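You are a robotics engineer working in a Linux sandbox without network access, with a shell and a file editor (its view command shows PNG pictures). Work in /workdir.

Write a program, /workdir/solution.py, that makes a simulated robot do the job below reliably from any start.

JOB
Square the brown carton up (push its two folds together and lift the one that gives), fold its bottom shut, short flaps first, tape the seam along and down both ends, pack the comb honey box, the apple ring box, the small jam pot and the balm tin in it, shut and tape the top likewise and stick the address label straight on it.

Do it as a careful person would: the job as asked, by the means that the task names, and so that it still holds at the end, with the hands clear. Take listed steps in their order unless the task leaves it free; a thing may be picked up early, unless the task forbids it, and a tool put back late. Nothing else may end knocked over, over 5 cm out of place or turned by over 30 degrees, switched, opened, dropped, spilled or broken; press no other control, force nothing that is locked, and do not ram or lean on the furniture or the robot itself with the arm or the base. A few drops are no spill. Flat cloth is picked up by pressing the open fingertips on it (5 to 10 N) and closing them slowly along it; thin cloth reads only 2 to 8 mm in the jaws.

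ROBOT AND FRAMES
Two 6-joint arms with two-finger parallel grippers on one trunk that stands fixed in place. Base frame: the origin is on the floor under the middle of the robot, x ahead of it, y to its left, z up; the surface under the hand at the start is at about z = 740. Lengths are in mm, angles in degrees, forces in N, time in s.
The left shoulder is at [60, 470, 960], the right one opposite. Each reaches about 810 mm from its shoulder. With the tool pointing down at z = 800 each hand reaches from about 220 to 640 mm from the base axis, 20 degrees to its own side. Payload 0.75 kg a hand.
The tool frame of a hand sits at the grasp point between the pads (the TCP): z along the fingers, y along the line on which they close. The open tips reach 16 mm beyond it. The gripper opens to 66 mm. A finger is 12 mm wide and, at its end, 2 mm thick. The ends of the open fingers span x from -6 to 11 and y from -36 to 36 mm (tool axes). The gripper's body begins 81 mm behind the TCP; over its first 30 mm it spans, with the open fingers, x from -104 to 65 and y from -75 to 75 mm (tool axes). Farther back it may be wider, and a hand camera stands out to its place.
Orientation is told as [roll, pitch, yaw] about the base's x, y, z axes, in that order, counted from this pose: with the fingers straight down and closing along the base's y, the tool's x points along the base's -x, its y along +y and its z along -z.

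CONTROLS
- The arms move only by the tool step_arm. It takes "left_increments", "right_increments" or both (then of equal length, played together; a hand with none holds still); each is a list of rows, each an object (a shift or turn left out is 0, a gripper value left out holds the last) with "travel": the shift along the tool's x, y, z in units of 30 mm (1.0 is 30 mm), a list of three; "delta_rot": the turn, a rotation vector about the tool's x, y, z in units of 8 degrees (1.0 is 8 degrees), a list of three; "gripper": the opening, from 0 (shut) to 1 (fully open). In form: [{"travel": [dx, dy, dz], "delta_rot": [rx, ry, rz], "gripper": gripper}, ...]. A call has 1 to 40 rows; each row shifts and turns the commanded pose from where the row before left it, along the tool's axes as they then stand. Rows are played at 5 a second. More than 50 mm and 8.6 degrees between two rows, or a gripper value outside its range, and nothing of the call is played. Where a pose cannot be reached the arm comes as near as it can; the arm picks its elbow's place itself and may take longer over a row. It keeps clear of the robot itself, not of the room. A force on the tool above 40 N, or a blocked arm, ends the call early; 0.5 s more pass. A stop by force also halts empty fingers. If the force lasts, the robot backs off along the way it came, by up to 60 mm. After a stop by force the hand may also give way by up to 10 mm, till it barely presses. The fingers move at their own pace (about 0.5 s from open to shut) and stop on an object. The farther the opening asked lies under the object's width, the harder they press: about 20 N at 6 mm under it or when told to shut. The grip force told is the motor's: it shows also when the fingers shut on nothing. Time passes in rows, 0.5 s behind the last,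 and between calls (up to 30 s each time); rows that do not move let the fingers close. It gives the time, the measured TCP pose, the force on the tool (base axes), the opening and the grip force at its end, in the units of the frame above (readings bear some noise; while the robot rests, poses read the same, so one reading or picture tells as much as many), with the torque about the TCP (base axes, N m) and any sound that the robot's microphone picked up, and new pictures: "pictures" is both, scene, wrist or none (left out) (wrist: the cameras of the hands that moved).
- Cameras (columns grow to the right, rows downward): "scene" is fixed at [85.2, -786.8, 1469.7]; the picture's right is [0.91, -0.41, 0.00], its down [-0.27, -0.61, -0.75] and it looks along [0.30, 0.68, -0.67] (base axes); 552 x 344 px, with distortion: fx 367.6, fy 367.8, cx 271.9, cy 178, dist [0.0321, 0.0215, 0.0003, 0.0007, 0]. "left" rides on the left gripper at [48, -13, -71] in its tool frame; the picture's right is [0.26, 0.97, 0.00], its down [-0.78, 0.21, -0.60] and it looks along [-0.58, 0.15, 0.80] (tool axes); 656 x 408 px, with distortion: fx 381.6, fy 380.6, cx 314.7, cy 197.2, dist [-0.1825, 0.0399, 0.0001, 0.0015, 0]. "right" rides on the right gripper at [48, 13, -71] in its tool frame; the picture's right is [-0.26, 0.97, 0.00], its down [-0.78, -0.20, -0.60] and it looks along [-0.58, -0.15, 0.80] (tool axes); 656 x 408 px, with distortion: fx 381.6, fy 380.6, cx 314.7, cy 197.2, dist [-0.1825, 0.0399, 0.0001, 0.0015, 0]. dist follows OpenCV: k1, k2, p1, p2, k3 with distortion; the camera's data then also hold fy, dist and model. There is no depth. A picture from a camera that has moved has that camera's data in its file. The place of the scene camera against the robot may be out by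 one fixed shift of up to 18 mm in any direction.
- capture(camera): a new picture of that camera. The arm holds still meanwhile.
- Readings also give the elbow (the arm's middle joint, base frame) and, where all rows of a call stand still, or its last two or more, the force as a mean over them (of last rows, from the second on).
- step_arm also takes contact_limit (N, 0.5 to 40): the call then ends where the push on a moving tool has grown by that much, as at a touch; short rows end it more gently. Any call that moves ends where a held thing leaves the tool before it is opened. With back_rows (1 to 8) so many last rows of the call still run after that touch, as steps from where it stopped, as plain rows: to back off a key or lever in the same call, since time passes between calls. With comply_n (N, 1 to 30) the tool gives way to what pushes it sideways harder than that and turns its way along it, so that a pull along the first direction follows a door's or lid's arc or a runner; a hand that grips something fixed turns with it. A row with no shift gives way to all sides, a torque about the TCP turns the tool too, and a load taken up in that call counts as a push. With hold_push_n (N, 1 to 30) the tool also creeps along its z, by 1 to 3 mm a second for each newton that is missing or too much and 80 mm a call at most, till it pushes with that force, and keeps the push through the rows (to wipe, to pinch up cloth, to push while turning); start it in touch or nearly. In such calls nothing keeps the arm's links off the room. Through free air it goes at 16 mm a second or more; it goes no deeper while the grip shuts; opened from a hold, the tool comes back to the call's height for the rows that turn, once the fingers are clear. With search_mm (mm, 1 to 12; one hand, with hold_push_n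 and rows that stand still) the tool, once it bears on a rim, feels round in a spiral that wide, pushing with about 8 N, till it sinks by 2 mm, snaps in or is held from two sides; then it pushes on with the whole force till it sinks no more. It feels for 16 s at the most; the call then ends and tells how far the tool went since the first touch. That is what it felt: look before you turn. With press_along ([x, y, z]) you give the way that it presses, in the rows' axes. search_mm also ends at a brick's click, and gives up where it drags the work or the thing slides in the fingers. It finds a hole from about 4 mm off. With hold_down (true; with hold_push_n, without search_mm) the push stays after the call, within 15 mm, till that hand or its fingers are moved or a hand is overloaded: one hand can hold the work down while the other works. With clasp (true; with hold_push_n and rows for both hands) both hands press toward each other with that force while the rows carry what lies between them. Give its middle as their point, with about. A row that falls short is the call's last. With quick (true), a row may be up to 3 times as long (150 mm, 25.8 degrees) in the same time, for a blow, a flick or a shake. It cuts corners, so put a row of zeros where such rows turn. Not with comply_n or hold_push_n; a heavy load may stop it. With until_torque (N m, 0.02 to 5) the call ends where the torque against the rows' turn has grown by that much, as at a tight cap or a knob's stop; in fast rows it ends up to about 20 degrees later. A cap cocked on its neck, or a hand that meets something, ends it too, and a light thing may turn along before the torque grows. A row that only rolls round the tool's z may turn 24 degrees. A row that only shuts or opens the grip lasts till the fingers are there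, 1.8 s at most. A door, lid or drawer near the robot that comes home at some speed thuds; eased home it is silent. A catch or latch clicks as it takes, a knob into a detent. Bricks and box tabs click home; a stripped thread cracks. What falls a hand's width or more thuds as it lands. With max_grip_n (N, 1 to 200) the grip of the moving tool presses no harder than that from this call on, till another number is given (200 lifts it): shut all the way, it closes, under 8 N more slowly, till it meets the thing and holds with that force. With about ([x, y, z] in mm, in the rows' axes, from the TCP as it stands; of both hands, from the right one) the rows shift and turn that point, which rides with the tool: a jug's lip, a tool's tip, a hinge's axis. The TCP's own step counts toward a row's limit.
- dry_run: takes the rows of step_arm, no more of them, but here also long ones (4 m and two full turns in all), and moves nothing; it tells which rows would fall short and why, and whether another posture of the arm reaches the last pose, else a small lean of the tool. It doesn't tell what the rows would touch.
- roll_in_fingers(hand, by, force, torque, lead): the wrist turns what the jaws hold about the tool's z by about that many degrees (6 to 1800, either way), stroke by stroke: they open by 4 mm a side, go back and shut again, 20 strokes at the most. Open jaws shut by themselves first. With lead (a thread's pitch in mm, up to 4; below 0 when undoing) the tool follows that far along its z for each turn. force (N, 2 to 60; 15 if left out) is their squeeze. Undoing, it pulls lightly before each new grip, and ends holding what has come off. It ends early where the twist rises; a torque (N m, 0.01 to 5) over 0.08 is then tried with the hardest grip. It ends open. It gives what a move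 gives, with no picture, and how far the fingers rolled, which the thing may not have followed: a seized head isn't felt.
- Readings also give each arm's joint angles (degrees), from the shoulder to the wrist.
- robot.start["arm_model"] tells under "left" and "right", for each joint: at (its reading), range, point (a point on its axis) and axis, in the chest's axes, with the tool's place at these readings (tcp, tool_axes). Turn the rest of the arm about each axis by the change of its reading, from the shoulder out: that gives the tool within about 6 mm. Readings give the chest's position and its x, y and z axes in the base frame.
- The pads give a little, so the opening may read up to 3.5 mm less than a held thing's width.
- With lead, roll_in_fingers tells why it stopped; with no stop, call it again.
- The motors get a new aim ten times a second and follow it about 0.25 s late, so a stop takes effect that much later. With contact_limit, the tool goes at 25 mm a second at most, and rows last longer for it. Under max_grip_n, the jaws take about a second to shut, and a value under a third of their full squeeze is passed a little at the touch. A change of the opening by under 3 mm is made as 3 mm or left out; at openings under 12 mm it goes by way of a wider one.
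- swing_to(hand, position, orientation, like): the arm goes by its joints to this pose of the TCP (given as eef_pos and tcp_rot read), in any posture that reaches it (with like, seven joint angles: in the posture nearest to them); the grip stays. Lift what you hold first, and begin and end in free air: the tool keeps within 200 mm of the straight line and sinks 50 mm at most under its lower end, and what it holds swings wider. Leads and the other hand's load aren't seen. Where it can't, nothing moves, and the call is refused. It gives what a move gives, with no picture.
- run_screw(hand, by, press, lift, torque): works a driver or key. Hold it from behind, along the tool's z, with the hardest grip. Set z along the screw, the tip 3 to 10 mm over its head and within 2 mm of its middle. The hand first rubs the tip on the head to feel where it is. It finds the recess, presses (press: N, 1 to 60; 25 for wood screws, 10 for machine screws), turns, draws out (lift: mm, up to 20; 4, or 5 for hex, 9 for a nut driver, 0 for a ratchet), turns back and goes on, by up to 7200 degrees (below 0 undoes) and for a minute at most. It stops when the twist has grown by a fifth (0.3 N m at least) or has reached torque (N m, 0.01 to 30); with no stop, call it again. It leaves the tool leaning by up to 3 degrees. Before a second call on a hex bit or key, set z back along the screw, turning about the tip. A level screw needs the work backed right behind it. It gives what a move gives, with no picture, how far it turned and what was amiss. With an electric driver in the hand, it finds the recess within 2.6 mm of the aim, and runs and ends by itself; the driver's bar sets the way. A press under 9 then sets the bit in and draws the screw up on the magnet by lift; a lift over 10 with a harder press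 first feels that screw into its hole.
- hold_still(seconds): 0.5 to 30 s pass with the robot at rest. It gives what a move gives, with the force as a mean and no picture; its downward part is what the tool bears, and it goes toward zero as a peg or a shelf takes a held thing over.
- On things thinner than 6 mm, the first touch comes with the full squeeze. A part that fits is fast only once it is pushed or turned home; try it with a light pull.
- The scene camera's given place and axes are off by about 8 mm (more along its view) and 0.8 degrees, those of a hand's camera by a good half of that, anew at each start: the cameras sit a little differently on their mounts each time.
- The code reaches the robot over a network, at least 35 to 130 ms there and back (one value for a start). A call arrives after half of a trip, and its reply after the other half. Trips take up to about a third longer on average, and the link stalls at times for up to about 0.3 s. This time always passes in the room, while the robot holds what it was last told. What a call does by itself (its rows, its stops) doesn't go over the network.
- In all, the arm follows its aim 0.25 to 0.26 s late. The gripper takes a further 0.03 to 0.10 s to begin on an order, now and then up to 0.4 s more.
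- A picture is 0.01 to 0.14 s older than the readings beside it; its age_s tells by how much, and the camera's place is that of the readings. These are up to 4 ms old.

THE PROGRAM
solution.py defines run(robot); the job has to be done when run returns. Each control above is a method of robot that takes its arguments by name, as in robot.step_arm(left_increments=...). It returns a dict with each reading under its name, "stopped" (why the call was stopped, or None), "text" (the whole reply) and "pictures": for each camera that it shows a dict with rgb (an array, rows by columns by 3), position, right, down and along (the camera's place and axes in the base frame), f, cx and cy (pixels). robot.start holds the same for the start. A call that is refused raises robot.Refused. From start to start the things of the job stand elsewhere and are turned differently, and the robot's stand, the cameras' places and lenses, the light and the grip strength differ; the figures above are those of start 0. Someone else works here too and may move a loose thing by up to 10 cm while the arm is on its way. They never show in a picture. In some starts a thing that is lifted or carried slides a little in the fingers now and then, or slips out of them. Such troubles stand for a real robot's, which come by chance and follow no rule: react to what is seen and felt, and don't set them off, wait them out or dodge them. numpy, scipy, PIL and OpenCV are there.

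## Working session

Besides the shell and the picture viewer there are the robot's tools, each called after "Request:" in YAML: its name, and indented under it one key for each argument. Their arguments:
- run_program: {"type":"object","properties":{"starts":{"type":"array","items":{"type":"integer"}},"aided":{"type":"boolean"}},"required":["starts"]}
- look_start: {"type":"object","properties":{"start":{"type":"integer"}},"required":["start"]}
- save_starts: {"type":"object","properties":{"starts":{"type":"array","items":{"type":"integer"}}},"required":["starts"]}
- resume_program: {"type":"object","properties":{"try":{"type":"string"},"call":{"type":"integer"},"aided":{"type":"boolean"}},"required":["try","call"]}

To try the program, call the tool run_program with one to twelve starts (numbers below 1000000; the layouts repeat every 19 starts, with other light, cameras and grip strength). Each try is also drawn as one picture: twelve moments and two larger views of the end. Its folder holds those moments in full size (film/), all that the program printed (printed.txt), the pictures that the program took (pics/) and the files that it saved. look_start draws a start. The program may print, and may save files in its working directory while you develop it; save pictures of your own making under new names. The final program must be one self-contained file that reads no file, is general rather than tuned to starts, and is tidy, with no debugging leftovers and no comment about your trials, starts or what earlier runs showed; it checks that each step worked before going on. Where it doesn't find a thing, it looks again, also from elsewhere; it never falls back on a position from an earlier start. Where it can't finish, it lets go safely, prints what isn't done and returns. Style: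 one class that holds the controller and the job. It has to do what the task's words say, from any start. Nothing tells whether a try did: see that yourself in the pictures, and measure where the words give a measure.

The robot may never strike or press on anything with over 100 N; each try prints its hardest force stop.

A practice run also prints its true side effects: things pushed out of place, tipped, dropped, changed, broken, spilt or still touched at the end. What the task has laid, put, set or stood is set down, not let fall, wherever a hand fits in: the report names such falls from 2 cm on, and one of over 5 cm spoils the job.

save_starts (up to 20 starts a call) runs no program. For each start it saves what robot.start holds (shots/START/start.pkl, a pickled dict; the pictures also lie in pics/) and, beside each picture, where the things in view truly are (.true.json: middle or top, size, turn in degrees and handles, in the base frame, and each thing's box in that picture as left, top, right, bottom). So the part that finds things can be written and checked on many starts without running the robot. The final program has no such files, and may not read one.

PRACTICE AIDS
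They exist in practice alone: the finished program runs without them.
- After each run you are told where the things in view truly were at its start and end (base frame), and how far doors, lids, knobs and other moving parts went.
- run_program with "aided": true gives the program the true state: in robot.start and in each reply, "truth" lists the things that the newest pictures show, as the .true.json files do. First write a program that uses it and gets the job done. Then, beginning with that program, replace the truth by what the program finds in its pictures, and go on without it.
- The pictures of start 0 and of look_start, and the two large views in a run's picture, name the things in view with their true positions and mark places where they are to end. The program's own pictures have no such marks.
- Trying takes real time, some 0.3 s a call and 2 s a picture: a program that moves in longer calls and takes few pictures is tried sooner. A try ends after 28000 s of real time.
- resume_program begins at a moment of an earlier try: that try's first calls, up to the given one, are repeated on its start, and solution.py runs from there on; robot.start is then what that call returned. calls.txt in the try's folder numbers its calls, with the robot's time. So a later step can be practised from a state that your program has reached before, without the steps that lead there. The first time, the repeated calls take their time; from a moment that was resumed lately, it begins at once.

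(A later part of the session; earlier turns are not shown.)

Request:
run_program:
  starts: [138,139,141,133,136,143,142,144,137]
  aided: true

```text
start 138: the program ran to its end; ended at 1310 s after 475 calls; force stops 0; side effects: none; picture: runs/079_start138/film.png
truly, at the start (base frame, mm): brown carton middle [358.0, -145.0, 742.0], turned -90.0 degrees; comb honey box middle [253.0, 70.0, 755.0], turned -87.0 degrees; brown carton inside top [313.0, -145.0, 828.0], turned -90.0 degrees; apple ring box middle [380.0, 79.0, 758.0], turned 174.0 degrees; small jam pot middle [292.0, 238.0, 759.0], turned 8.0 degrees; balm tin middle [435.0, 207.0, 753.0], turned -171.0 degrees; address label middle [503.0, 100.0, 815.0], turned -90.0 degrees; label feeder middle [529.0, 100.0, 777.0], turned -90.0 degrees; brown carton back top flap middle [452.0, -315.0, 752.0], turned to 0.0 degrees (shut 90.0, open 0.0); brown carton back wall middle [358.0, -315.0, 752.0], turned to 178.0 degrees (shut 90.0, open 0.0); brown carton front top flap middle [452.0, -145.0, 742.0], turned to 0.0 degrees (shut 90.0, open 0.0); brown carton left top flap middle [448.0, -110.0, 749.0], turned to 0.0 degrees (shut 90.0, open 0.0); brown carton left wall middle [358.0, -110.0, 749.0], turned to 2.0 degrees (shut 90.0, open 0.0); brown carton back bottom flap middle [264.0, -315.0, 752.0], turned to 0.0 degrees (shut 90.0, open 0.0); brown carton front bottom flap middle [264.0, -145.0, 742.0], turned to 0.0 degrees (shut 90.0, open 0.0); brown carton left bottom flap middle [268.0, -110.0, 749.0], turned to 0.0 degrees (shut 90.0, open 0.0)
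truly, at the end (base frame, mm): brown carton middle [447.0, -171.0, 792.0], turned -71.0 degrees; address label middle [408.0, -186.0, 845.0], turned -161.0 degrees; brown carton right top flap middle [391.0, -277.0, 839.0], turned to 89.9 degrees (shut 90.0, open 0.0); brown carton back top flap middle [326.0, -220.0, 843.0], turned to 90.0 degrees (shut 90.0, open 0.0); brown carton front top flap middle [406.0, -185.0, 843.0], turned to 90.1 degrees (shut 90.0, open 0.0); brown carton right wall middle [406.0, -318.0, 792.0], turned to 87.7 degrees (shut 90.0, open 0.0); brown carton back wall middle [285.0, -234.0, 792.0], turned to 92.3 degrees (shut 90.0, open 0.0); brown carton left top flap middle [342.0, -128.0, 839.0], turned to 89.8 degrees (shut 90.0, open 0.0); label feeder middle [529.0, 100.0, 777.0], turned -90.0 degrees; red tape gun middle [394.0, -576.0, 769.0], turned 9.0 degrees; brown carton left wall middle [326.0, -88.0, 792.0], turned to 87.7 degrees (shut 90.0, open 0.0)
truly, parts that move: brown carton back top flap turns from 90 (shut) to 0 (open) degrees: 0 at the start, 0 to 90.3 on the way, 90 at the end; brown carton back wall turns from 90 (shut) to 0 (open) degrees: 178 at the start, 45 to 178 on the way, 92.3 at the end; brown carton front top flap turns from 90 (shut) to 0 (open) degrees: 0 at the start, -4.3 to 90.2 on the way, 90.1 at the end; brown carton left top flap turns from 90 (shut) to 0 (open) degrees: 0 at the start, 0 to 90 on the way, 89.8 at the end; brown carton left wall turns from 90 (shut) to 0 (open) degrees: 2 at the start, 2 to 135 on the way, 87.7 at the end; brown carton back bottom flap turns from 90 (shut) to 0 (open) degrees: 0 at the start, -2.3 to 90.3 on the way, 90 at the end; brown carton front bottom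 flap turns from 90 (shut) to 0 (open) degrees: 0 at the start, -0.5 to 90.3 on the way, 90 at the end; brown carton left bottom flap turns from 90 (shut) to 0 (open) degrees: 0 at the start, 0 to 94.6 on the way, 89.7 at the end

start 139: the program ran to its end; ended at 1186 s after 432 calls; force stops 0; side effects: none; picture: runs/079_start139/film.png
truly, at the start (base frame, mm): brown carton middle [360.0, -194.0, 742.0], turned -96.0 degrees; comb honey box middle [378.0, 58.0, 755.0], turned -106.0 degrees; brown carton inside top [315.0, -189.0, 828.0], turned -96.0 degrees; apple ring box middle [258.0, 269.0, 758.0], turned 93.0 degrees; small jam pot middle [231.0, -19.0, 759.0], turned -93.0 degrees; balm tin middle [225.0, 62.0, 753.0], turned 27.0 degrees; address label middle [506.0, 46.0, 815.0], turned -61.0 degrees; brown carton left wall middle [364.0, -159.0, 749.0], turned to 2.0 degrees (shut 90.0, open 0.0); brown carton left bottom flap middle [274.0, -149.0, 749.0], turned to 0.0 degrees (shut 90.0, open 0.0); brown carton front bottom flap middle [266.0, -184.0, 742.0], turned to 0.0 degrees (shut 90.0, open 0.0); brown carton left top flap middle [453.0, -169.0, 749.0], turned to 0.0 degrees (shut 90.0, open 0.0); brown carton front top flap middle [453.0, -204.0, 742.0], turned to 0.0 degrees (shut 90.0, open 0.0); brown carton back wall middle [342.0, -363.0, 752.0], turned to 178.0 degrees (shut 90.0, open 0.0); brown carton back bottom flap middle [248.0, -353.0, 752.0], turned to 0.0 degrees (shut 90.0, open 0.0); brown carton back top flap middle [435.0, -373.0, 752.0], turned to 0.0 degrees (shut 90.0, open 0.0); brown carton right wall middle [338.0, -398.0, 745.0], turned to 2.0 degrees (shut 90.0, open 0.0)
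truly, at the end (base frame, mm): brown carton middle [453.0, -164.0, 792.0], turned -68.0 degrees; address label middle [416.0, -179.0, 845.0], turned -161.0 degrees; brown carton right top flap middle [402.0, -273.0, 839.0], turned to 90.0 degrees (shut 90.0, open 0.0); brown carton back top flap middle [335.0, -219.0, 843.0], turned to 90.1 degrees (shut 90.0, open 0.0); brown carton front top flap middle [413.0, -180.0, 843.0], turned to 90.2 degrees (shut 90.0, open 0.0); brown carton right wall middle [420.0, -312.0, 792.0], turned to 87.7 degrees (shut 90.0, open 0.0); brown carton back wall middle [295.0, -235.0, 792.0], turned to 92.3 degrees (shut 90.0, open 0.0); brown carton left top flap middle [346.0, -126.0, 839.0], turned to 90.0 degrees (shut 90.0, open 0.0); label feeder middle [529.0, 58.0, 777.0], turned -61.0 degrees; leaflet middle [678.0, -307.0, 873.0], turned -94.0 degrees; brown carton left wall middle [328.0, -86.0, 792.0], turned to 87.7 degrees (shut 90.0, open 0.0)
truly, parts that move: brown carton left wall turns from 90 (shut) to 0 (open) degrees: 2 at the start, 2 to 135 on the way, 87.7 at the end; brown carton left bottom flap turns from 90 (shut) to 0 (open) degrees: 0 at the start, 0 to 99.5 on the way, 89.7 at the end; brown carton front bottom flap turns from 90 (shut) to 0 (open) degrees: 0 at the start, -1.5 to 90.3 on the way, 90 at the end; brown carton left top flap turns from 90 (shut) to 0 (open) degrees: 0 at the start, 0 to 91.6 on the way, 90 at the end; brown carton front top flap turns from 90 (shut) to 0 (open) degrees: 0 at the start, -2.6 to 90.3 on the way, 90.2 at the end; brown carton back wall turns from 90 (shut) to 0 (open) degrees: 178 at the start, 45 to 178 on the way, 92.3 at the end; brown carton back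 bottom flap turns from 90 (shut) to 0 (open) degrees: 0 at the start, -3.6 to 90.3 on the way, 90 at the end; brown carton back top flap turns from 90 (shut) to 0 (open) degrees: 0 at the start, -1 to 90.3 on the way, 90.1 at the end

start 141: the program ran to its end; ended at 1564 s after 571 calls; force stops 0; side effects: none; picture: runs/079_start141/film.png
truly, at the start (base frame, mm): brown carton middle [375.0, -170.0, 742.0], turned -70.0 degrees; comb honey box middle [359.0, 90.0, 755.0], turned -89.0 degrees; brown carton inside top [333.0, -185.0, 828.0], turned -70.0 degrees; apple ring box middle [442.0, 56.0, 758.0], turned -71.0 degrees; small jam pot middle [336.0, 205.0, 759.0], turned 107.0 degrees; balm tin middle [434.0, 209.0, 753.0], turned 89.0 degrees; address label middle [570.0, 88.0, 815.0], turned -68.0 degrees; brown carton left wall middle [363.0, -137.0, 749.0], turned to 2.0 degrees (shut 90.0, open 0.0); brown carton back wall middle [432.0, -330.0, 752.0], turned to 178.0 degrees (shut 90.0, open 0.0); brown carton front top flap middle [463.0, -138.0, 742.0], turned to 0.0 degrees (shut 90.0, open 0.0); brown carton left top flap middle [448.0, -107.0, 749.0], turned to 0.0 degrees (shut 90.0, open 0.0); brown carton back top flap middle [520.0, -298.0, 752.0], turned to 0.0 degrees (shut 90.0, open 0.0); brown carton front bottom flap middle [287.0, -201.0, 742.0], turned to 0.0 degrees (shut 90.0, open 0.0); brown carton left bottom flap middle [278.0, -167.0, 749.0], turned to 0.0 degrees (shut 90.0, open 0.0); brown carton back bottom flap middle [343.0, -361.0, 752.0], turned to 0.0 degrees (shut 90.0, open 0.0); label feeder middle [594.0, 98.0, 777.0], turned -68.0 degrees
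truly, at the end (base frame, mm): brown carton middle [465.0, -162.0, 792.0], turned -64.0 degrees; address label middle [425.0, -179.0, 845.0], turned -156.0 degrees; brown carton right top flap middle [422.0, -272.0, 839.0], turned to 89.9 degrees (shut 90.0, open 0.0); brown carton back top flap middle [349.0, -221.0, 843.0], turned to 90.1 degrees (shut 90.0, open 0.0); brown carton front top flap middle [426.0, -180.0, 843.0], turned to 90.2 degrees (shut 90.0, open 0.0); brown carton right wall middle [441.0, -310.0, 792.0], turned to 89.0 degrees (shut 90.0, open 0.0); brown carton back wall middle [310.0, -240.0, 792.0], turned to 91.0 degrees (shut 90.0, open 0.0); brown carton left top flap middle [354.0, -130.0, 839.0], turned to 89.9 degrees (shut 90.0, open 0.0); red tape gun middle [520.0, -504.0, 769.0], turned 4.0 degrees; brown carton left wall middle [334.0, -91.0, 792.0], turned to 89.0 degrees (shut 90.0, open 0.0); label feeder middle [594.0, 98.0, 777.0], turned -68.0 degrees
truly, parts that move: brown carton left wall turns from 90 (shut) to 0 (open) degrees: 2 at the start, 2 to 131.9 on the way, 89 at the end; brown carton back wall turns from 90 (shut) to 0 (open) degrees: 178 at the start, 48.1 to 178 on the way, 91 at the end; brown carton front top flap turns from 90 (shut) to 0 (open) degrees: 0 at the start, -2.4 to 90.3 on the way, 90.2 at the end; brown carton left top flap turns from 90 (shut) to 0 (open) degrees: 0 at the start, 0 to 101 on the way, 89.9 at the end; brown carton back top flap turns from 90 (shut) to 0 (open) degrees: 0 at the start, -0.7 to 90.3 on the way, 90.1 at the end; brown carton front bottom flap turns from 90 (shut) to 0 (open) degrees: 0 at the start, -1.5 to 90.3 on the way, 90.1 at the end; brown carton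 left bottom flap turns from 90 (shut) to 0 (open) degrees: 0 at the start, 0 to 101.9 on the way, 89.7 at the end; brown carton back bottom flap turns from 90 (shut) to 0 (open) degrees: 0 at the start, -2.2 to 90.3 on the way, 90 at the end

start 133: the program ran to its end; ended at 1597 s after 606 calls; force stops 0; side effects: none; picture: runs/079_start133/film.png
truly, at the start (base frame, mm): brown carton middle [358.0, -195.0, 742.0], turned -90.0 degrees; comb honey box middle [294.0, -3.0, 755.0], turned -97.0 degrees; brown carton inside top [313.0, -195.0, 828.0], turned -90.0 degrees; apple ring box middle [444.0, 189.0, 758.0], turned 153.0 degrees; small jam pot middle [253.0, 130.0, 759.0], turned -90.0 degrees; balm tin middle [337.0, 169.0, 753.0], turned -168.0 degrees; address label middle [503.0, 50.0, 815.0], turned -90.0 degrees; brown carton left wall middle [358.0, -160.0, 749.0], turned to 2.0 degrees (shut 90.0, open 0.0); brown carton back wall middle [358.0, -365.0, 752.0], turned to 178.0 degrees (shut 90.0, open 0.0); brown carton front top flap middle [452.0, -195.0, 742.0], turned to 0.0 degrees (shut 90.0, open 0.0); brown carton left top flap middle [448.0, -160.0, 749.0], turned to 0.0 degrees (shut 90.0, open 0.0); brown carton back top flap middle [452.0, -365.0, 752.0], turned to 0.0 degrees (shut 90.0, open 0.0); brown carton front bottom flap middle [264.0, -195.0, 742.0], turned to 0.0 degrees (shut 90.0, open 0.0); brown carton left bottom flap middle [268.0, -160.0, 749.0], turned to 0.0 degrees (shut 90.0, open 0.0); brown carton back bottom flap middle [264.0, -365.0, 752.0], turned to 0.0 degrees (shut 90.0, open 0.0); label feeder middle [529.0, 50.0, 777.0], turned -90.0 degrees
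truly, at the end (base frame, mm): brown carton middle [454.0, -165.0, 792.0], turned -69.0 degrees; address label middle [417.0, -185.0, 845.0], turned -160.0 degrees; brown carton right top flap middle [401.0, -272.0, 839.0], turned to 90.0 degrees (shut 90.0, open 0.0); brown carton back top flap middle [333.0, -216.0, 843.0], turned to 90.1 degrees (shut 90.0, open 0.0); brown carton front top flap middle [413.0, -181.0, 843.0], turned to 90.2 degrees (shut 90.0, open 0.0); brown carton right wall middle [418.0, -312.0, 792.0], turned to 89.0 degrees (shut 90.0, open 0.0); brown carton back wall middle [293.0, -231.0, 792.0], turned to 91.0 degrees (shut 90.0, open 0.0); brown carton left top flap middle [345.0, -125.0, 839.0], turned to 89.9 degrees (shut 90.0, open 0.0); label feeder middle [529.0, 50.0, 777.0], turned -90.0 degrees; brown carton left wall middle [329.0, -85.0, 792.0], turned to 89.0 degrees (shut 90.0, open 0.0); red tape gun middle [397.0, -625.0, 769.0], turned 9.0 degrees
truly, parts that move: brown carton left wall turns from 90 (shut) to 0 (open) degrees: 2 at the start, 2 to 135 on the way, 89 at the end; brown carton back wall turns from 90 (shut) to 0 (open) degrees: 178 at the start, 45 to 178 on the way, 91 at the end; brown carton front top flap turns from 90 (shut) to 0 (open) degrees: 0 at the start, -3.7 to 90.3 on the way, 90.2 at the end; brown carton left top flap turns from 90 (shut) to 0 (open) degrees: 0 at the start, 0 to 96.6 on the way, 89.9 at the end; brown carton back top flap turns from 90 (shut) to 0 (open) degrees: 0 at the start, 0 to 90.3 on the way, 90.1 at the end; brown carton front bottom flap turns from 90 (shut) to 0 (open) degrees: 0 at the start, 0 to 90.3 on the way, 90 at the end; brown carton left bottom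 flap turns from 90 (shut) to 0 (open) degrees: 0 at the start, 0 to 94.5 on the way, 89.7 at the end; brown carton back bottom flap turns from 90 (shut) to 0 (open) degrees: 0 at the start, -2.9 to 90.3 on the way, 90 at the end

start 136: the program ran to its end; ended at 1653 s after 606 calls; force stops 0; side effects: none; picture: runs/079_start136/film.png
truly, at the start (base frame, mm): brown carton middle [294.0, -265.0, 742.0], turned -94.0 degrees; comb honey box middle [256.0, -34.0, 755.0], turned -109.0 degrees; brown carton inside top [249.0, -262.0, 828.0], turned -94.0 degrees; apple ring box middle [384.0, 16.0, 758.0], turned -5.0 degrees; small jam pot middle [450.0, 107.0, 759.0], turned -10.0 degrees; balm tin middle [256.0, 122.0, 753.0], turned -121.0 degrees; address label middle [530.0, 12.0, 815.0], turned -90.0 degrees; brown carton back top flap middle [375.0, -441.0, 752.0], turned to 0.0 degrees (shut 90.0, open 0.0); brown carton back wall middle [282.0, -434.0, 752.0], turned to 178.0 degrees (shut 90.0, open 0.0); brown carton back bottom flap middle [188.0, -428.0, 752.0], turned to 0.0 degrees (shut 90.0, open 0.0); brown carton front top flap middle [388.0, -272.0, 742.0], turned to 0.0 degrees (shut 90.0, open 0.0); brown carton left top flap middle [386.0, -236.0, 749.0], turned to 0.0 degrees (shut 90.0, open 0.0); brown carton left wall middle [296.0, -230.0, 749.0], turned to 2.0 degrees (shut 90.0, open 0.0); label feeder middle [556.0, 12.0, 777.0], turned -90.0 degrees; brown carton front bottom flap middle [200.0, -258.0, 742.0], turned to 0.0 degrees (shut 90.0, open 0.0); brown carton left bottom flap middle [207.0, -223.0, 749.0], turned to 0.0 degrees (shut 90.0, open 0.0)
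truly, at the end (base frame, mm): brown carton middle [451.0, -159.0, 792.0], turned -68.0 degrees; address label middle [412.0, -172.0, 845.0], turned -160.0 degrees; brown carton right top flap middle [399.0, -264.0, 839.0], turned to 89.9 degrees (shut 90.0, open 0.0); brown carton back top flap middle [330.0, -207.0, 843.0], turned to 90.1 degrees (shut 90.0, open 0.0); brown carton front top flap middle [411.0, -175.0, 843.0], turned to 90.2 degrees (shut 90.0, open 0.0); brown carton right wall middle [415.0, -304.0, 792.0], turned to 89.9 degrees (shut 90.0, open 0.0); brown carton back wall middle [290.0, -223.0, 792.0], turned to 90.1 degrees (shut 90.0, open 0.0); brown carton left top flap middle [341.0, -118.0, 839.0], turned to 89.9 degrees (shut 90.0, open 0.0); brown carton left wall middle [325.0, -78.0, 792.0], turned to 89.9 degrees (shut 90.0, open 0.0); leaflet middle [686.0, -302.0, 873.0], turned -96.0 degrees; label feeder middle [556.0, 12.0, 777.0], turned -90.0 degrees
truly, parts that move: brown carton back top flap turns from 90 (shut) to 0 (open) degrees: 0 at the start, 0 to 90.3 on the way, 90.1 at the end; brown carton back wall turns from 90 (shut) to 0 (open) degrees: 178 at the start, 45 to 178 on the way, 90.1 at the end; brown carton back bottom flap turns from 90 (shut) to 0 (open) degrees: 0 at the start, -6.1 to 90.3 on the way, 90 at the end; brown carton front top flap turns from 90 (shut) to 0 (open) degrees: 0 at the start, -2.6 to 90.3 on the way, 90.2 at the end; brown carton left top flap turns from 90 (shut) to 0 (open) degrees: 0 at the start, 0 to 97.2 on the way, 89.9 at the end; brown carton left wall turns from 90 (shut) to 0 (open) degrees: 2 at the start, 2 to 135 on the way, 89.9 at the end; brown carton front bottom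 flap turns from 90 (shut) to 0 (open) degrees: 0 at the start, -1.2 to 90.3 on the way, 90.1 at the end; brown carton left bottom flap turns from 90 (shut) to 0 (open) degrees: 0 at the start, -2.8 to 98.3 on the way, 89.7 at the end

start 143: the program ran to its end; ended at 1315 s after 479 calls; force stops 0; side effects: none; picture: runs/079_start143/film.png
truly, at the start (base frame, mm): brown carton middle [446.0, -108.0, 742.0], turned -95.0 degrees; comb honey box middle [247.0, 149.0, 755.0], turned -67.0 degrees; brown carton inside top [401.0, -104.0, 828.0], turned -95.0 degrees; apple ring box middle [388.0, 98.0, 758.0], turned -163.0 degrees; small jam pot middle [265.0, 49.0, 759.0], turned 26.0 degrees; balm tin middle [372.0, 335.0, 753.0], turned 168.0 degrees; address label middle [523.0, 155.0, 815.0], turned -78.0 degrees; brown carton front bottom flap middle [352.0, -99.0, 742.0], turned to 0.0 degrees (shut 90.0, open 0.0); brown carton left bottom flap middle [359.0, -64.0, 749.0], turned to 0.0 degrees (shut 90.0, open 0.0); brown carton left wall middle [449.0, -73.0, 749.0], turned to 2.0 degrees (shut 90.0, open 0.0); brown carton back bottom flap middle [336.0, -268.0, 752.0], turned to 0.0 degrees (shut 90.0, open 0.0); brown carton back wall middle [429.0, -277.0, 752.0], turned to 178.0 degrees (shut 90.0, open 0.0); brown carton right bottom flap middle [336.0, -304.0, 745.0], turned to -0.0 degrees (shut 90.0, open 0.0); brown carton left top flap middle [538.0, -82.0, 749.0], turned to 0.0 degrees (shut 90.0, open 0.0); brown carton front top flap middle [539.0, -117.0, 742.0], turned to 0.0 degrees (shut 90.0, open 0.0); brown carton back top flap middle [523.0, -286.0, 752.0], turned to 0.0 degrees (shut 90.0, open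 0.0)
truly, at the end (base frame, mm): brown carton middle [463.0, -176.0, 792.0], turned -69.0 degrees; address label middle [425.0, -192.0, 846.0], turned -159.0 degrees; brown carton right top flap middle [410.0, -283.0, 839.0], turned to 89.8 degrees (shut 90.0, open 0.0); brown carton back top flap middle [343.0, -227.0, 843.0], turned to 90.1 degrees (shut 90.0, open 0.0); brown carton front top flap middle [423.0, -192.0, 843.0], turned to 90.1 degrees (shut 90.0, open 0.0); brown carton right wall middle [427.0, -323.0, 792.0], turned to 88.4 degrees (shut 90.0, open 0.0); brown carton left top flap middle [356.0, -136.0, 839.0], turned to 89.8 degrees (shut 90.0, open 0.0); brown carton back wall middle [303.0, -243.0, 792.0], turned to 91.6 degrees (shut 90.0, open 0.0); label feeder middle [548.0, 161.0, 777.0], turned -78.0 degrees; red tape gun middle [381.0, -499.0, 769.0], turned 5.0 degrees; brown carton left wall middle [339.0, -96.0, 792.0], turned to 88.4 degrees (shut 90.0, open 0.0); leaflet middle [688.0, -232.0, 873.0], turned -92.0 degrees
truly, parts that move: brown carton front bottom flap turns from 90 (shut) to 0 (open) degrees: 0 at the start, -0.8 to 90.3 on the way, 90 at the end; brown carton left bottom flap turns from 90 (shut) to 0 (open) degrees: 0 at the start, 0 to 96.9 on the way, 89.7 at the end; brown carton left wall turns from 90 (shut) to 0 (open) degrees: 2 at the start, 2 to 131.9 on the way, 88.4 at the end; brown carton back bottom flap turns from 90 (shut) to 0 (open) degrees: 0 at the start, -2.2 to 90.3 on the way, 90 at the end; brown carton back wall turns from 90 (shut) to 0 (open) degrees: 178 at the start, 48.1 to 178 on the way, 91.6 at the end; brown carton right bottom flap turns from 90 (shut) to 0 (open) degrees: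 -0 at the start, -0 to 94.4 on the way, 89.7 at the end; brown carton left top flap turns from 90 (shut) to 0 (open) degrees: 0 at the start, 0 to 93 on the way, 89.8 at the end; brown carton front top flap turns from 90 (shut) to 0 (open) degrees: 0 at the start, -2.8 to 90.3 on the way, 90.1 at the end

start 142: the program ran to its end; ended at 1197 s after 437 calls; force stops 0; side effects: none; picture: runs/079_start142/film.png
truly, at the start (base frame, mm): brown carton middle [358.0, -145.0, 742.0], turned -90.0 degrees; comb honey box middle [360.0, 163.0, 755.0], turned 179.0 degrees; brown carton inside top [313.0, -145.0, 828.0], turned -90.0 degrees; apple ring box middle [274.0, 66.0, 758.0], turned -8.0 degrees; small jam pot middle [397.0, 267.0, 759.0], turned 163.0 degrees; balm tin middle [474.0, 223.0, 753.0], turned 88.0 degrees; address label middle [503.0, 100.0, 815.0], turned -90.0 degrees; label feeder middle [529.0, 100.0, 777.0], turned -90.0 degrees; brown carton left wall middle [358.0, -110.0, 749.0], turned to 2.0 degrees (shut 90.0, open 0.0); brown carton left bottom flap middle [268.0, -110.0, 749.0], turned to 0.0 degrees (shut 90.0, open 0.0); brown carton front bottom flap middle [264.0, -145.0, 742.0], turned to 0.0 degrees (shut 90.0, open 0.0); brown carton left top flap middle [448.0, -110.0, 749.0], turned to 0.0 degrees (shut 90.0, open 0.0); brown carton front top flap middle [452.0, -145.0, 742.0], turned to 0.0 degrees (shut 90.0, open 0.0); brown carton back wall middle [358.0, -315.0, 752.0], turned to 178.0 degrees (shut 90.0, open 0.0); brown carton back bottom flap middle [264.0, -315.0, 752.0], turned to 0.0 degrees (shut 90.0, open 0.0); brown carton back top flap middle [452.0, -315.0, 752.0], turned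 to 0.0 degrees (shut 90.0, open 0.0)
truly, at the end (base frame, mm): brown carton middle [464.0, -175.0, 792.0], turned -67.0 degrees; address label middle [426.0, -190.0, 845.0], turned -157.0 degrees; brown carton right top flap middle [414.0, -282.0, 839.0], turned to 89.8 degrees (shut 90.0, open 0.0); brown carton back top flap middle [344.0, -228.0, 843.0], turned to 90.1 degrees (shut 90.0, open 0.0); brown carton front top flap middle [424.0, -192.0, 843.0], turned to 90.1 degrees (shut 90.0, open 0.0); brown carton right wall middle [432.0, -322.0, 792.0], turned to 89.3 degrees (shut 90.0, open 0.0); brown carton back wall middle [304.0, -244.0, 792.0], turned to 90.7 degrees (shut 90.0, open 0.0); brown carton left top flap middle [354.0, -137.0, 839.0], turned to 89.8 degrees (shut 90.0, open 0.0); label feeder middle [529.0, 100.0, 777.0], turned -90.0 degrees; red tape gun middle [399.0, -581.0, 769.0], turned 10.0 degrees; brown carton left wall middle [336.0, -97.0, 792.0], turned to 89.3 degrees (shut 90.0, open 0.0)
truly, parts that move: brown carton left wall turns from 90 (shut) to 0 (open) degrees: 2 at the start, 2 to 135 on the way, 89.3 at the end; brown carton left bottom flap turns from 90 (shut) to 0 (open) degrees: 0 at the start, -0.1 to 95 on the way, 89.7 at the end; brown carton front bottom flap turns from 90 (shut) to 0 (open) degrees: 0 at the start, -0.2 to 90.3 on the way, 90.1 at the end; brown carton left top flap turns from 90 (shut) to 0 (open) degrees: 0 at the start, 0 to 92.6 on the way, 89.8 at the end; brown carton front top flap turns from 90 (shut) to 0 (open) degrees: 0 at the start, -3.3 to 90.3 on the way, 90.1 at the end; brown carton back wall turns from 90 (shut) to 0 (open) degrees: 178 at the start, 45 to 178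 on the way, 90.7 at the end; brown carton back bottom flap turns from 90 (shut) to 0 (open) degrees: 0 at the start, -2.3 to 90.3 on the way, 90 at the end; brown carton back top flap turns from 90 (shut) to 0 (open) degrees: 0 at the start, -0.1 to 90.3 on the way, 90.1 at the end

start 144: the program ran to its end; ended at 1460 s after 525 calls; force stops 0; side effects: none; picture: runs/079_start144/film.png
truly, at the start (base frame, mm): brown carton middle [331.0, -119.0, 742.0], turned -93.0 degrees; comb honey box middle [267.0, 84.0, 755.0], turned -123.0 degrees; brown carton inside top [287.0, -116.0, 828.0], turned -93.0 degrees; apple ring box middle [427.0, 95.0, 758.0], turned -17.0 degrees; small jam pot middle [333.0, 320.0, 759.0], turned 168.0 degrees; balm tin middle [305.0, 187.0, 753.0], turned 92.0 degrees; address label middle [467.0, 247.0, 815.0], turned -83.0 degrees; brown carton left wall middle [333.0, -84.0, 749.0], turned to 2.0 degrees (shut 90.0, open 0.0); brown carton left top flap middle [423.0, -89.0, 749.0], turned to 0.0 degrees (shut 90.0, open 0.0); brown carton left bottom flap middle [243.0, -79.0, 749.0], turned to 0.0 degrees (shut 90.0, open 0.0); brown carton front top flap middle [425.0, -124.0, 742.0], turned to 0.0 degrees (shut 90.0, open 0.0); label feeder middle [493.0, 250.0, 777.0], turned -83.0 degrees; brown carton front bottom flap middle [238.0, -114.0, 742.0], turned to 0.0 degrees (shut 90.0, open 0.0); brown carton back wall middle [322.0, -289.0, 752.0], turned to 178.0 degrees (shut 90.0, open 0.0); brown carton back top flap middle [416.0, -294.0, 752.0], turned to 0.0 degrees (shut 90.0, open 0.0); brown carton back bottom flap middle [228.0, -283.0, 752.0], turned to 0.0 degrees (shut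 90.0, open 0.0)
truly, at the end (base frame, mm): brown carton middle [460.0, -173.0, 792.0], turned -68.0 degrees; address label middle [420.0, -186.0, 845.0], turned -159.0 degrees; brown carton right top flap middle [408.0, -279.0, 839.0], turned to 89.8 degrees (shut 90.0, open 0.0); brown carton back top flap middle [339.0, -222.0, 843.0], turned to 90.1 degrees (shut 90.0, open 0.0); brown carton front top flap middle [420.0, -189.0, 843.0], turned to 90.1 degrees (shut 90.0, open 0.0); brown carton right wall middle [424.0, -319.0, 792.0], turned to 89.6 degrees (shut 90.0, open 0.0); label feeder middle [493.0, 250.0, 777.0], turned -83.0 degrees; brown carton back wall middle [299.0, -238.0, 792.0], turned to 90.4 degrees (shut 90.0, open 0.0); brown carton left top flap middle [350.0, -132.0, 839.0], turned to 89.8 degrees (shut 90.0, open 0.0); red tape gun middle [387.0, -514.0, 769.0], turned -6.0 degrees; brown carton left wall middle [334.0, -92.0, 792.0], turned to 89.6 degrees (shut 90.0, open 0.0)
truly, parts that move: brown carton left wall turns from 90 (shut) to 0 (open) degrees: 2 at the start, 2 to 135 on the way, 89.6 at the end; brown carton left top flap turns from 90 (shut) to 0 (open) degrees: 0 at the start, -0.1 to 90 on the way, 89.8 at the end; brown carton left bottom flap turns from 90 (shut) to 0 (open) degrees: 0 at the start, 0 to 101.8 on the way, 89.7 at the end; brown carton front top flap turns from 90 (shut) to 0 (open) degrees: 0 at the start, -2.4 to 90.3 on the way, 90.1 at the end; brown carton front bottom flap turns from 90 (shut) to 0 (open) degrees: 0 at the start, 0 to 90.3 on the way, 90.1 at the end; brown carton back wall turns from 90 (shut) to 0 (open) degrees: 178 at the start, 45 to 178 on the way, 90.4 at the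 end; brown carton back top flap turns from 90 (shut) to 0 (open) degrees: 0 at the start, -0.9 to 90.3 on the way, 90.1 at the end; brown carton back bottom flap turns from 90 (shut) to 0 (open) degrees: 0 at the start, -2.2 to 90.3 on the way, 90 at the end

start 137: the program ran to its end; ended at 1372 s after 514 calls; force stops 0; side effects: none; picture: runs/079_start137/film.png
truly, at the start (base frame, mm): brown carton middle [353.0, -30.0, 742.0], turned -80.0 degrees; comb honey box middle [284.0, 190.0, 755.0], turned -106.0 degrees; brown carton inside top [309.0, -38.0, 828.0], turned -80.0 degrees; apple ring box middle [388.0, 170.0, 758.0], turned -43.0 degrees; small jam pot middle [535.0, 312.0, 759.0], turned 150.0 degrees; balm tin middle [410.0, 352.0, 753.0], turned -178.0 degrees; address label middle [568.0, 189.0, 815.0], turned -88.0 degrees; brown carton left bottom flap middle [259.0, -12.0, 749.0], turned to 0.0 degrees (shut 90.0, open 0.0); brown carton front bottom flap middle [261.0, -47.0, 742.0], turned to 0.0 degrees (shut 90.0, open 0.0); brown carton left wall middle [347.0, 4.0, 749.0], turned to 2.0 degrees (shut 90.0, open 0.0); brown carton back bottom flap middle [291.0, -214.0, 752.0], turned to 0.0 degrees (shut 90.0, open 0.0); brown carton back wall middle [383.0, -198.0, 752.0], turned to 178.0 degrees (shut 90.0, open 0.0); brown carton left top flap middle [436.0, 20.0, 749.0], turned to 0.0 degrees (shut 90.0, open 0.0); brown carton front top flap middle [446.0, -14.0, 742.0], turned to 0.0 degrees (shut 90.0, open 0.0); brown carton right bottom flap middle [301.0, -248.0, 745.0], turned to -0.0 degrees (shut 90.0, open 0.0); brown carton right wall middle [390.0, -232.0, 745.0], turned to 2.0 degrees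 (shut 90.0, open 0.0)
truly, at the end (base frame, mm): brown carton middle [458.0, -184.0, 792.0], turned -70.0 degrees; address label middle [418.0, -197.0, 845.0], turned -159.0 degrees; brown carton right top flap middle [404.0, -287.0, 839.0], turned to 89.9 degrees (shut 90.0, open 0.0); brown carton back top flap middle [336.0, -229.0, 843.0], turned to 90.1 degrees (shut 90.0, open 0.0); brown carton front top flap middle [418.0, -199.0, 843.0], turned to 90.1 degrees (shut 90.0, open 0.0); brown carton right wall middle [419.0, -328.0, 792.0], turned to 90.1 degrees (shut 90.0, open 0.0); brown carton left top flap middle [349.0, -140.0, 839.0], turned to 89.9 degrees (shut 90.0, open 0.0); brown carton back wall middle [295.0, -243.0, 792.0], turned to 89.9 degrees (shut 90.0, open 0.0); red tape gun middle [426.0, -435.0, 769.0], turned 14.0 degrees; label feeder middle [594.0, 190.0, 777.0], turned -88.0 degrees; brown carton left wall middle [335.0, -99.0, 792.0], turned to 90.1 degrees (shut 90.0, open 0.0)
truly, parts that move: brown carton left bottom flap turns from 90 (shut) to 0 (open) degrees: 0 at the start, 0 to 99.4 on the way, 89.7 at the end; brown carton front bottom flap turns from 90 (shut) to 0 (open) degrees: 0 at the start, -1.5 to 90.3 on the way, 90 at the end; brown carton left wall turns from 90 (shut) to 0 (open) degrees: 2 at the start, 2 to 135 on the way, 90.1 at the end; brown carton back bottom flap turns from 90 (shut) to 0 (open) degrees: 0 at the start, -2.2 to 90.3 on the way, 90 at the end; brown carton back wall turns from 90 (shut) to 0 (open) degrees: 178 at the start, 45 to 178 on the way, 89.9 at the end; brown carton left top flap turns from 90 (shut) to 0 (open) degrees: 0 at the start, -0.1 to 94.8 on the way, 89.9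 at the end; brown carton front top flap turns from 90 (shut) to 0 (open) degrees: 0 at the start, -3 to 90.3 on the way, 90.1 at the end; brown carton right bottom flap turns from 90 (shut) to 0 (open) degrees: -0 at the start, -0 to 96 on the way, 89.7 at the end
```

```bash
cd /workdir/runs; for k in 138 139 141; do echo == $k; grep -h "^ tape\|^  tape\|lags\| aim \|LOST\|STOP\|FAIL\|may not\|Error\|->\| T[123]" 079_start$k/out.txt | grep -v "find tape" | cut -c1-170; done
```

```text
== 138
  #103 LOST tape gun
  #103 aim False []
  #116 aim [-1 0 8] [0 -4 0] seen [57 21 100] true [60 19 96] [54 90 51 90]
  lags -3,2,1 16,3,8rr 10,-2,-1 8,7,15rrr -1,-2,0rrr -14,-2,-4 -11,15,26S -14,13,24rS -17,9,19rSrS -2,-1,-2 -3,0,1
  tape 29 29 30 30 32 32 32 31 31 31 31 32 22 21 25 24
  #371 aim [-1 0 5] [0 -2 0] seen [58 10 101] true [59 8 98] [54 90 51 90]
  lags -3,3,5 15,1,6rrr 11,-4,0r 4,7,14rrr -4,-2,1rrr -15,-2,-2 -17,15,25S -17,10,23 -17,7,19rSrS
  T1
    (-125, -4, 38) -> [-134 -6 -8] l36 h37 g21.8 [-6 -2 1] F [-4 3 0] c [2 0 -1] 
    (-118, -4, 38) -> [-135 -8 -13] l34 h36 g22.1 [-12 -2 -2] F [-17 6 -4] c [2 0 -1] 
    (-111, -4, 38) -> [-135 -9 -15] l32 h36 g22.5 [-14 -1 -2] F [-17 6 -5] c [2 0 -1] 
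    (-104, -4, 38) -> [-137 -10 -17] l30 h36 g22.9 [-15 -1 -2] F [-17 6 -5] c [2 0 -1] 
    (-108, -12, 40) -> [-136 -8 -22] l32 h38 g23.1 [-10 -1 2] F [9 -6 -3] c [2 0 -1] rS
    (-108, -20, 40) -> [-135 -8 -21] l33 h38 g22.9 [-11 3 10] F [-6 1 6] c [2 0 -1] rS
    (-108, -28, 40) -> [-137 -10 -26] l33 h38 g22.7 [-16 5 12] F [-9 0 7] c [2 0 -1] 
    (-108, -36, 40) -> [-135 -9 -26] l35 h38 g22.3 [-19 6 18] F [-12 1 12] c [2 0 -1] 
    (-108, -44, 40) -> [-134 -9 -26] l36 h38 g22.1 [-23 8 23] F [-13 1 15] c [2 0 -1] rS
  T2
    (-120, -4, 22) -> [-137 -11 -9] l19 h21 g21.8 [-10 -3 -1] F [-14 6 -3] c [2 0 -1] 
    (-113, -4, 22) -> [-135 -12 -9] l18 h20 g22.1 [-15 -4 0] F [-15 6 -2] c [2 0 -1] 
    (-113, -20, 22) -> [-136 -7 -16] l18 h20 g22.1 [-15 3 8] F [-7 0 6] c [2 0 -1] 
    (-113, -36, 22) -> [-138 -5 -16] l17 h20 g22.1 [-16 12 23] F [-10 2 16] c [2 0 -1] 
    (-106, -36, 22) -> [-136 -7 -16] l16 h19 g22.3 [-21 9 24] F [-15 5 8] c [2 0 -1] 
    (-106, -38, 26) -> [-136 -4 -18] l20 h24 g22.3 [-19 10 26] F [3 -5 10] c [2 0 -1] 
    (-106, -40, 30) -> [-135 -5 -20] l25 h28 g22.3 [-20 11 26] F [0 -4 11] c [2 0 -1] rS
    (-106, -42, 34) -> [-134 -5 -20] l29 h32 g22.3 [-20 12 27] F [0 -3 14] c [2 0 -1] 
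    (-106, -44, 38) -> [-134 -6 -22] l33 h36 g22.1 [-22 12 28] F [0 -3 13] c [2 0 -1] 
  T3
    (-113, -4, 22) -> [-134 -8 -9] l18 h20 g22.1 [-14 -2 0] F [-14 7 -4] c [2 0 -1] 
    (-113, -36, 22) -> [-138 -4 -17] l17 h20 g22.1 [-15 12 23] F [-10 1 16] c [2 0 -1] 
    (-113, -29, 26) -> [-135 -4 -18] l22 h24 g22.1 [-15 7 15] F [4 -5 3] c [2 0 -1] 
    (-113, -22, 31) -> [-134 -5 -19] l26 h29 g22.1 [-14 3 7] F [6 -5 -1] c [2 0 -1] rS
    (-114, -15, 36) -> [-135 -8 -22] l31 h34 g22.3 [-12 -1 1] F [9 -5 -5] c [2 0 -1] 
    (-114, -9, 40) -> [-135 -9 -18] l34 h38 g22.3 [-12 -2 -2] F [10 -6 -5] c [2 0 -1] 
    (-114, -20, 40) -> [-135 -7 -26] l35 h38 g22.3 [-12 -1 1] F [-6 1 1] c [2 0 -1] 
    (-114, -30, 40) -> [-137 -6 -27] l35 h39 g22.3 [-12 4 11] F [-7 0 6] c [2 0 -1] 
    (-114, -40, 40) -> [-136 -6 -27] l36 h38 g21.8 [-17 7 17] F [-10 2 11] c [2 0 -1] rS
  lags -4,-1,0 -7,-1,0
  tape 29 30 30 31 31 31 31 32 32 32 32 33 5 22 20 20
== 139
  #107 aim [2 2 1] [-0 -3 0] seen [56 12 101] true [59 15 98] [52 90 53 90]
  lags -2,2,1 15,4,6rr 11,-2,-1 10,8,14rrr -1,-2,-2rrrr -15,-1,-5 -11,13,26S -13,13,25 -17,9,19rSrS -2,0,-1 -3,-0,-3
  tape 31 31 31 32 31 31 32 31 31 31 31 32 31 29 23 22
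#149 460s L[305 -36 906] e[0 0 0] F[-3 5 -2] g56 STOP ched as far as the arm can: row 5 (row 5: the arm would meet the robot's body; short by 11.0 mm and 0.0 degree
#153 466s L[307 -40 905] e[-1 -1 -1] F[0 0 -2] g56 R[401 -351 883] e[0 0 0] F[-3 1 0] g56 STOP ched as far as the arm can: row 1 (row 1: the arm would meet the robot's bo
#156 468s L[310 -44 903] e[0 -1 0] F[-3 5 0] g56 R[399 -344 882] e[0 0 0] F[-4 1 0] g56 STOP ched as far as the arm can: row 2 (row 2: the arm would meet the robot's body
#251 703s R[229 -21 792] e[0 0 -1] F[-2 -5 -1] g64 STOP ached as far as the arm can: row 3 (row 3: the arm would meet the robot's body; short by 8.0 mm and 0.0 degree
  #339 aim [4 2 1] [1 -3 0] seen [58 10 103] true [61 13 101] [52 90 54 90]
  lags 0,4,3 17,2,3rr 12,-2,-2 9,10,13rrr -2,-0,-1rrr -12,-2,-4r -16,10,19rS
  T1
    (-125, -4, 38) -> [-135 -6 -14] l34 h37 g22.3 [-5 -1 -4] F [-2 -1 -2] c [1 1 -1] 
    (-118, -4, 38) -> [-136 -5 -16] l32 h36 g22.3 [-11 -2 -5] F [-17 4 -4] c [1 1 -1] 
    (-111, -4, 38) -> [-135 -4 -16] l31 h36 g22.8 [-13 -2 -4] F [-17 6 -5] c [1 1 -1] r
    (-104, -4, 38) -> [-137 -5 -20] l28 h35 g23.1 [-14 -3 -5] F [-17 5 -4] c [1 1 -1] r
    (-108, -12, 40) -> [-135 -5 -21] l31 h38 g23.3 [-10 2 2] F [7 -6 -2] c [1 1 -1] S
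    (-108, -20, 40) -> [-136 -3 -22] l32 h38 g23.3 [-10 7 10] F [-7 1 8] c [1 1 -1] 
    (-108, -28, 40) -> [-135 -4 -21] l33 h39 g23.1 [-12 10 17] F [-9 1 12] c [1 1 -1] 
    (-108, -36, 40) -> [-136 -6 -26] l34 h38 g22.8 [-17 10 18] F [-11 -1 13] c [1 1 -1] 
    (-108, -44, 40) -> [-135 -3 -27] l35 h38 g22.4 [-22 12 23] F [-16 1 17] c [1 1 -1] 
  T2
    (-120, -4, 22) -> [-136 -6 -13] l17 h21 g22.8 [-2 -1 -4] F [-12 6 -4] c [1 1 -1] 
    (-113, -4, 22) -> [-135 -8 -12] l16 h20 g22.8 [-10 -2 -3] F [-14 6 -4] c [1 1 -1] 
    (-113, -20, 22) -> [-138 -1 -16] l15 h20 g22.8 [-11 7 9] F [-7 0 8] c [1 1 -1] 
    (-113, -36, 22) -> [-137 0 -16] l16 h20 g22.8 [-12 15 24] F [-10 1 19] c [1 1 -1] 
    (-106, -36, 22) -> [-138 -2 -16] l14 h19 g22.6 [-18 13 24] F [-12 4 10] c [1 1 -1] 
    (-106, -38, 26) -> [-138 -3 -17] l19 h23 g22.8 [-18 13 25] F [1 -6 13] c [1 1 -1] 
    (-106, -40, 30) -> [-136 -1 -19] l23 h28 g22.8 [-17 14 26] F [0 -5 14] c [1 1 -1] 
    (-106, -42, 34) -> [-136 0 -21] l27 h32 g22.6 [-18 15 28] F [0 -3 15] c [1 1 -1] rS
    (-106, -44, 38) -> [-135 -2 -22] l32 h36 g22.4 [-21 16 28] F [-2 -3 15] c [1 1 -1] 
  T3
    (-113, -4, 22) -> [-136 -7 -11] l16 h20 g22.4 [-13 -2 -3] F [-15 6 -4] c [1 1 -1] 
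    (-113, -36, 22) -> [-137 -3 -16] l16 h20 g22.4 [-14 14 23] F [-9 1 18] c [1 1 -1] 
    (-113, -29, 26) -> [-135 -2 -17] l21 h24 g22.4 [-13 10 16] F [2 -4 6] c [1 1 -1] 
    (-113, -22, 31) -> [-136 -3 -20] l25 h29 g22.4 [-12 7 8] F [4 -4 2] c [1 1 -1] rSrS
    (-114, -15, 36) -> [-134 -4 -21] l30 h34 g22.4 [-11 3 1] F [7 -4 -3] c [1 1 -1] 
    (-114, -9, 40) -> [-135 -7 -20] l33 h37 g22.6 [-11 -1 -4] F [8 -5 -6] c [1 1 -1] 
    (-114, -20, 40) -> [-135 -6 -22] l34 h38 g22.6 [-11 4 5] F [-8 1 6] c [1 1 -1] 
    (-114, -30, 40) -> [-134 -7 -22] l35 h39 g22.4 [-11 10 14] F [-10 0 12] c [1 1 -1] 
    (-114, -40, 40) -> [-137 -8 -27] l36 h39 g22.1 [-14 10 17] F [-10 0 13] c [4 1 -1] 
  lags 2,-2,-6rS -2,1,-2
  tape 31 31 31 32 32 31 32 31 31 31 31 34 26 27 18 18
== 141
  #118 aim [1 1 2] [0 -0 -0] seen [56 3 102] true [59 5 99] [53 90 51 90]
  lags -2,1,2 15,3,6r 8,0,0 6,8,14rrr -3,-0,1rrr -10,-1,-3r -14,9,19S -3,2,-0 -2,2,0
  tape 30 31 31 32 33 32 33 33 31 32 31 31 34 0 24 22
  #163 aim [3 3 2] [1 -1 1] seen [52 5 104] true [62 5 98] [90 90 90 90]
  lags -1,2,2 13,0,7 16,3,7 14,2,8 8,-0,2 10,7,14rr 5,4,10rrrrr 1,3,9r 8,8,22r 15,9,24r 16,12,26 -3,0,-1S -4,-0,1
  tape 29 30 32 32 32 32 33 33 32 31 32 32 34 0 21 19
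  #212 aim [2 2 4] [1 -4 1] seen [52 17 104] true [60 19 98] [90 90 90 90]
  lags 0,2,1 13,2,6 15,2,7r 7,0,0 10,8,13rr 5,3,9rrrr 3,4,8r 10,8,20r 12,9,20 12,11,20 -2,1,-1S -3,-1,-0
  tape 29 31 31 32 32 32 32 32 31 32 32 32 34 1 23 21
The tape may not reach down both ends.
  #465 aim [1 1 8] [-1 -4 0] seen [60 22 102] true [63 24 100] [53 90 52 90]
  lags -1,3,3 12,4,5r 8,1,-1r 6,11,15rrr -2,0,1rrr -8,1,-2 -12,17,26S -15,15,25rS -16,12,20rSrSrS
  T1
    (-125, -4, 38) -> [-136 -9 -10] l35 h37 g22.1 [-6 1 -1] F [-4 1 0] c [2 0 -1] 
    (-118, -4, 38) -> [-134 -8 -14] l34 h37 g22.3 [-8 1 -2] F [-15 5 -5] c [2 0 -1] 
    (-111, -4, 38) -> [-134 -8 -17] l31 h36 g22.8 [-9 1 -3] F [-16 6 -4] c [2 0 -1] 
    (-104, -4, 38) -> [-134 -9 -19] l30 h36 g23.5 [-10 1 -3] F [-15 5 -4] c [2 0 -1] 
    (-108, -12, 40) -> [-134 -9 -24] l32 h39 g23.5 [-7 3 1] F [9 -6 -2] c [2 0 -1] 
    (-108, -20, 40) -> [-135 -7 -25] l32 h39 g23.5 [-8 6 9] F [-5 0 5] c [2 0 -1] 
    (-108, -28, 40) -> [-136 -7 -25] l33 h39 g23.3 [-11 10 15] F [-8 2 9] c [2 0 -1] rS
    (-108, -36, 40) -> [-135 -8 -26] l35 h39 g22.8 [-16 10 19] F [-11 -1 12] c [2 0 -1] 
    (-108, -44, 40) -> [-135 -8 -26] l36 h38 g22.6 [-21 13 24] F [-15 0 16] c [2 0 -1] rS
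  T2
    (-120, -4, 22) -> [-135 -11 -10] l19 h21 g22.1 [-8 0 -2] F [-12 6 -4] c [2 0 -1] 
    (-113, -4, 22) -> [-136 -8 -10] l17 h20 g22.3 [-11 0 -1] F [-13 5 -5] c [2 0 -1] 
    (-113, -20, 22) -> [-136 -7 -16] l17 h20 g22.3 [-11 6 9] F [-4 0 6] c [2 0 -1] 
    (-113, -36, 22) -> [-137 -8 -16] l17 h20 g22.3 [-13 15 24] F [-7 0 16] c [2 0 -1] 
    (-106, -36, 22) -> [-136 -7 -16] l16 h19 g22.3 [-19 12 24] F [-13 2 10] c [2 0 -1] 
    (-106, -38, 26) -> [-135 -8 -17] l20 h24 g22.3 [-19 15 26] F [1 -5 12] c [2 0 -1] 
    (-106, -40, 30) -> [-136 -8 -19] l24 h27 g22.3 [-19 16 26] F [1 -4 13] c [2 0 -1] rS
    (-106, -42, 34) -> [-135 -9 -20] l29 h31 g22.3 [-20 17 28] F [0 -3 14] c [2 0 -1] 
    (-106, -44, 38) -> [-135 -8 -25] l33 h35 g22.3 [-21 15 24] F [-2 -4 13] c [3 0 -1] rS
  T3
    (-113, -4, 22) -> [-136 -12 -9] l17 h20 g22.3 [-10 0 -1] F [-12 5 -5] c [3 0 -1] 
    (-113, -36, 22) -> [-137 -8 -16] l18 h20 g22.3 [-14 16 23] F [-10 2 18] c [3 0 -1] 
    (-113, -29, 26) -> [-136 -7 -18] l21 h24 g22.1 [-13 11 15] F [3 -3 4] c [3 0 -1] 
    (-113, -22, 31) -> [-136 -8 -19] l26 h29 g22.1 [-13 8 7] F [5 -5 0] c [3 0 -1] rS
    (-114, -15, 36) -> [-136 -10 -23] l31 h34 g22.3 [-10 3 -1] F [9 -5 -6] c [3 0 -1] 
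    (-114, -9, 40) -> [-136 -12 -18] l34 h38 g22.6 [-9 1 -3] F [8 -5 -5] c [3 0 -1] 
    (-114, -20, 40) -> [-135 -11 -25] l35 h39 g22.6 [-9 4 2] F [-6 1 4] c [3 0 -1] 
    (-114, -30, 40) -> [-135 -10 -25] l36 h39 g22.3 [-11 8 11] F [-7 -1 8] c [3 0 -1] 
    (-114, -40, 40) -> [-136 -10 -27] l37 h39 g22.1 [-15 12 18] F [-12 0 12] c [3 0 -1] rS
  lags -0,1,-3 -2,3,-1
  tape 30 31 32 33 33 33 33 32 33 33 33 33 31 31 21 19
```

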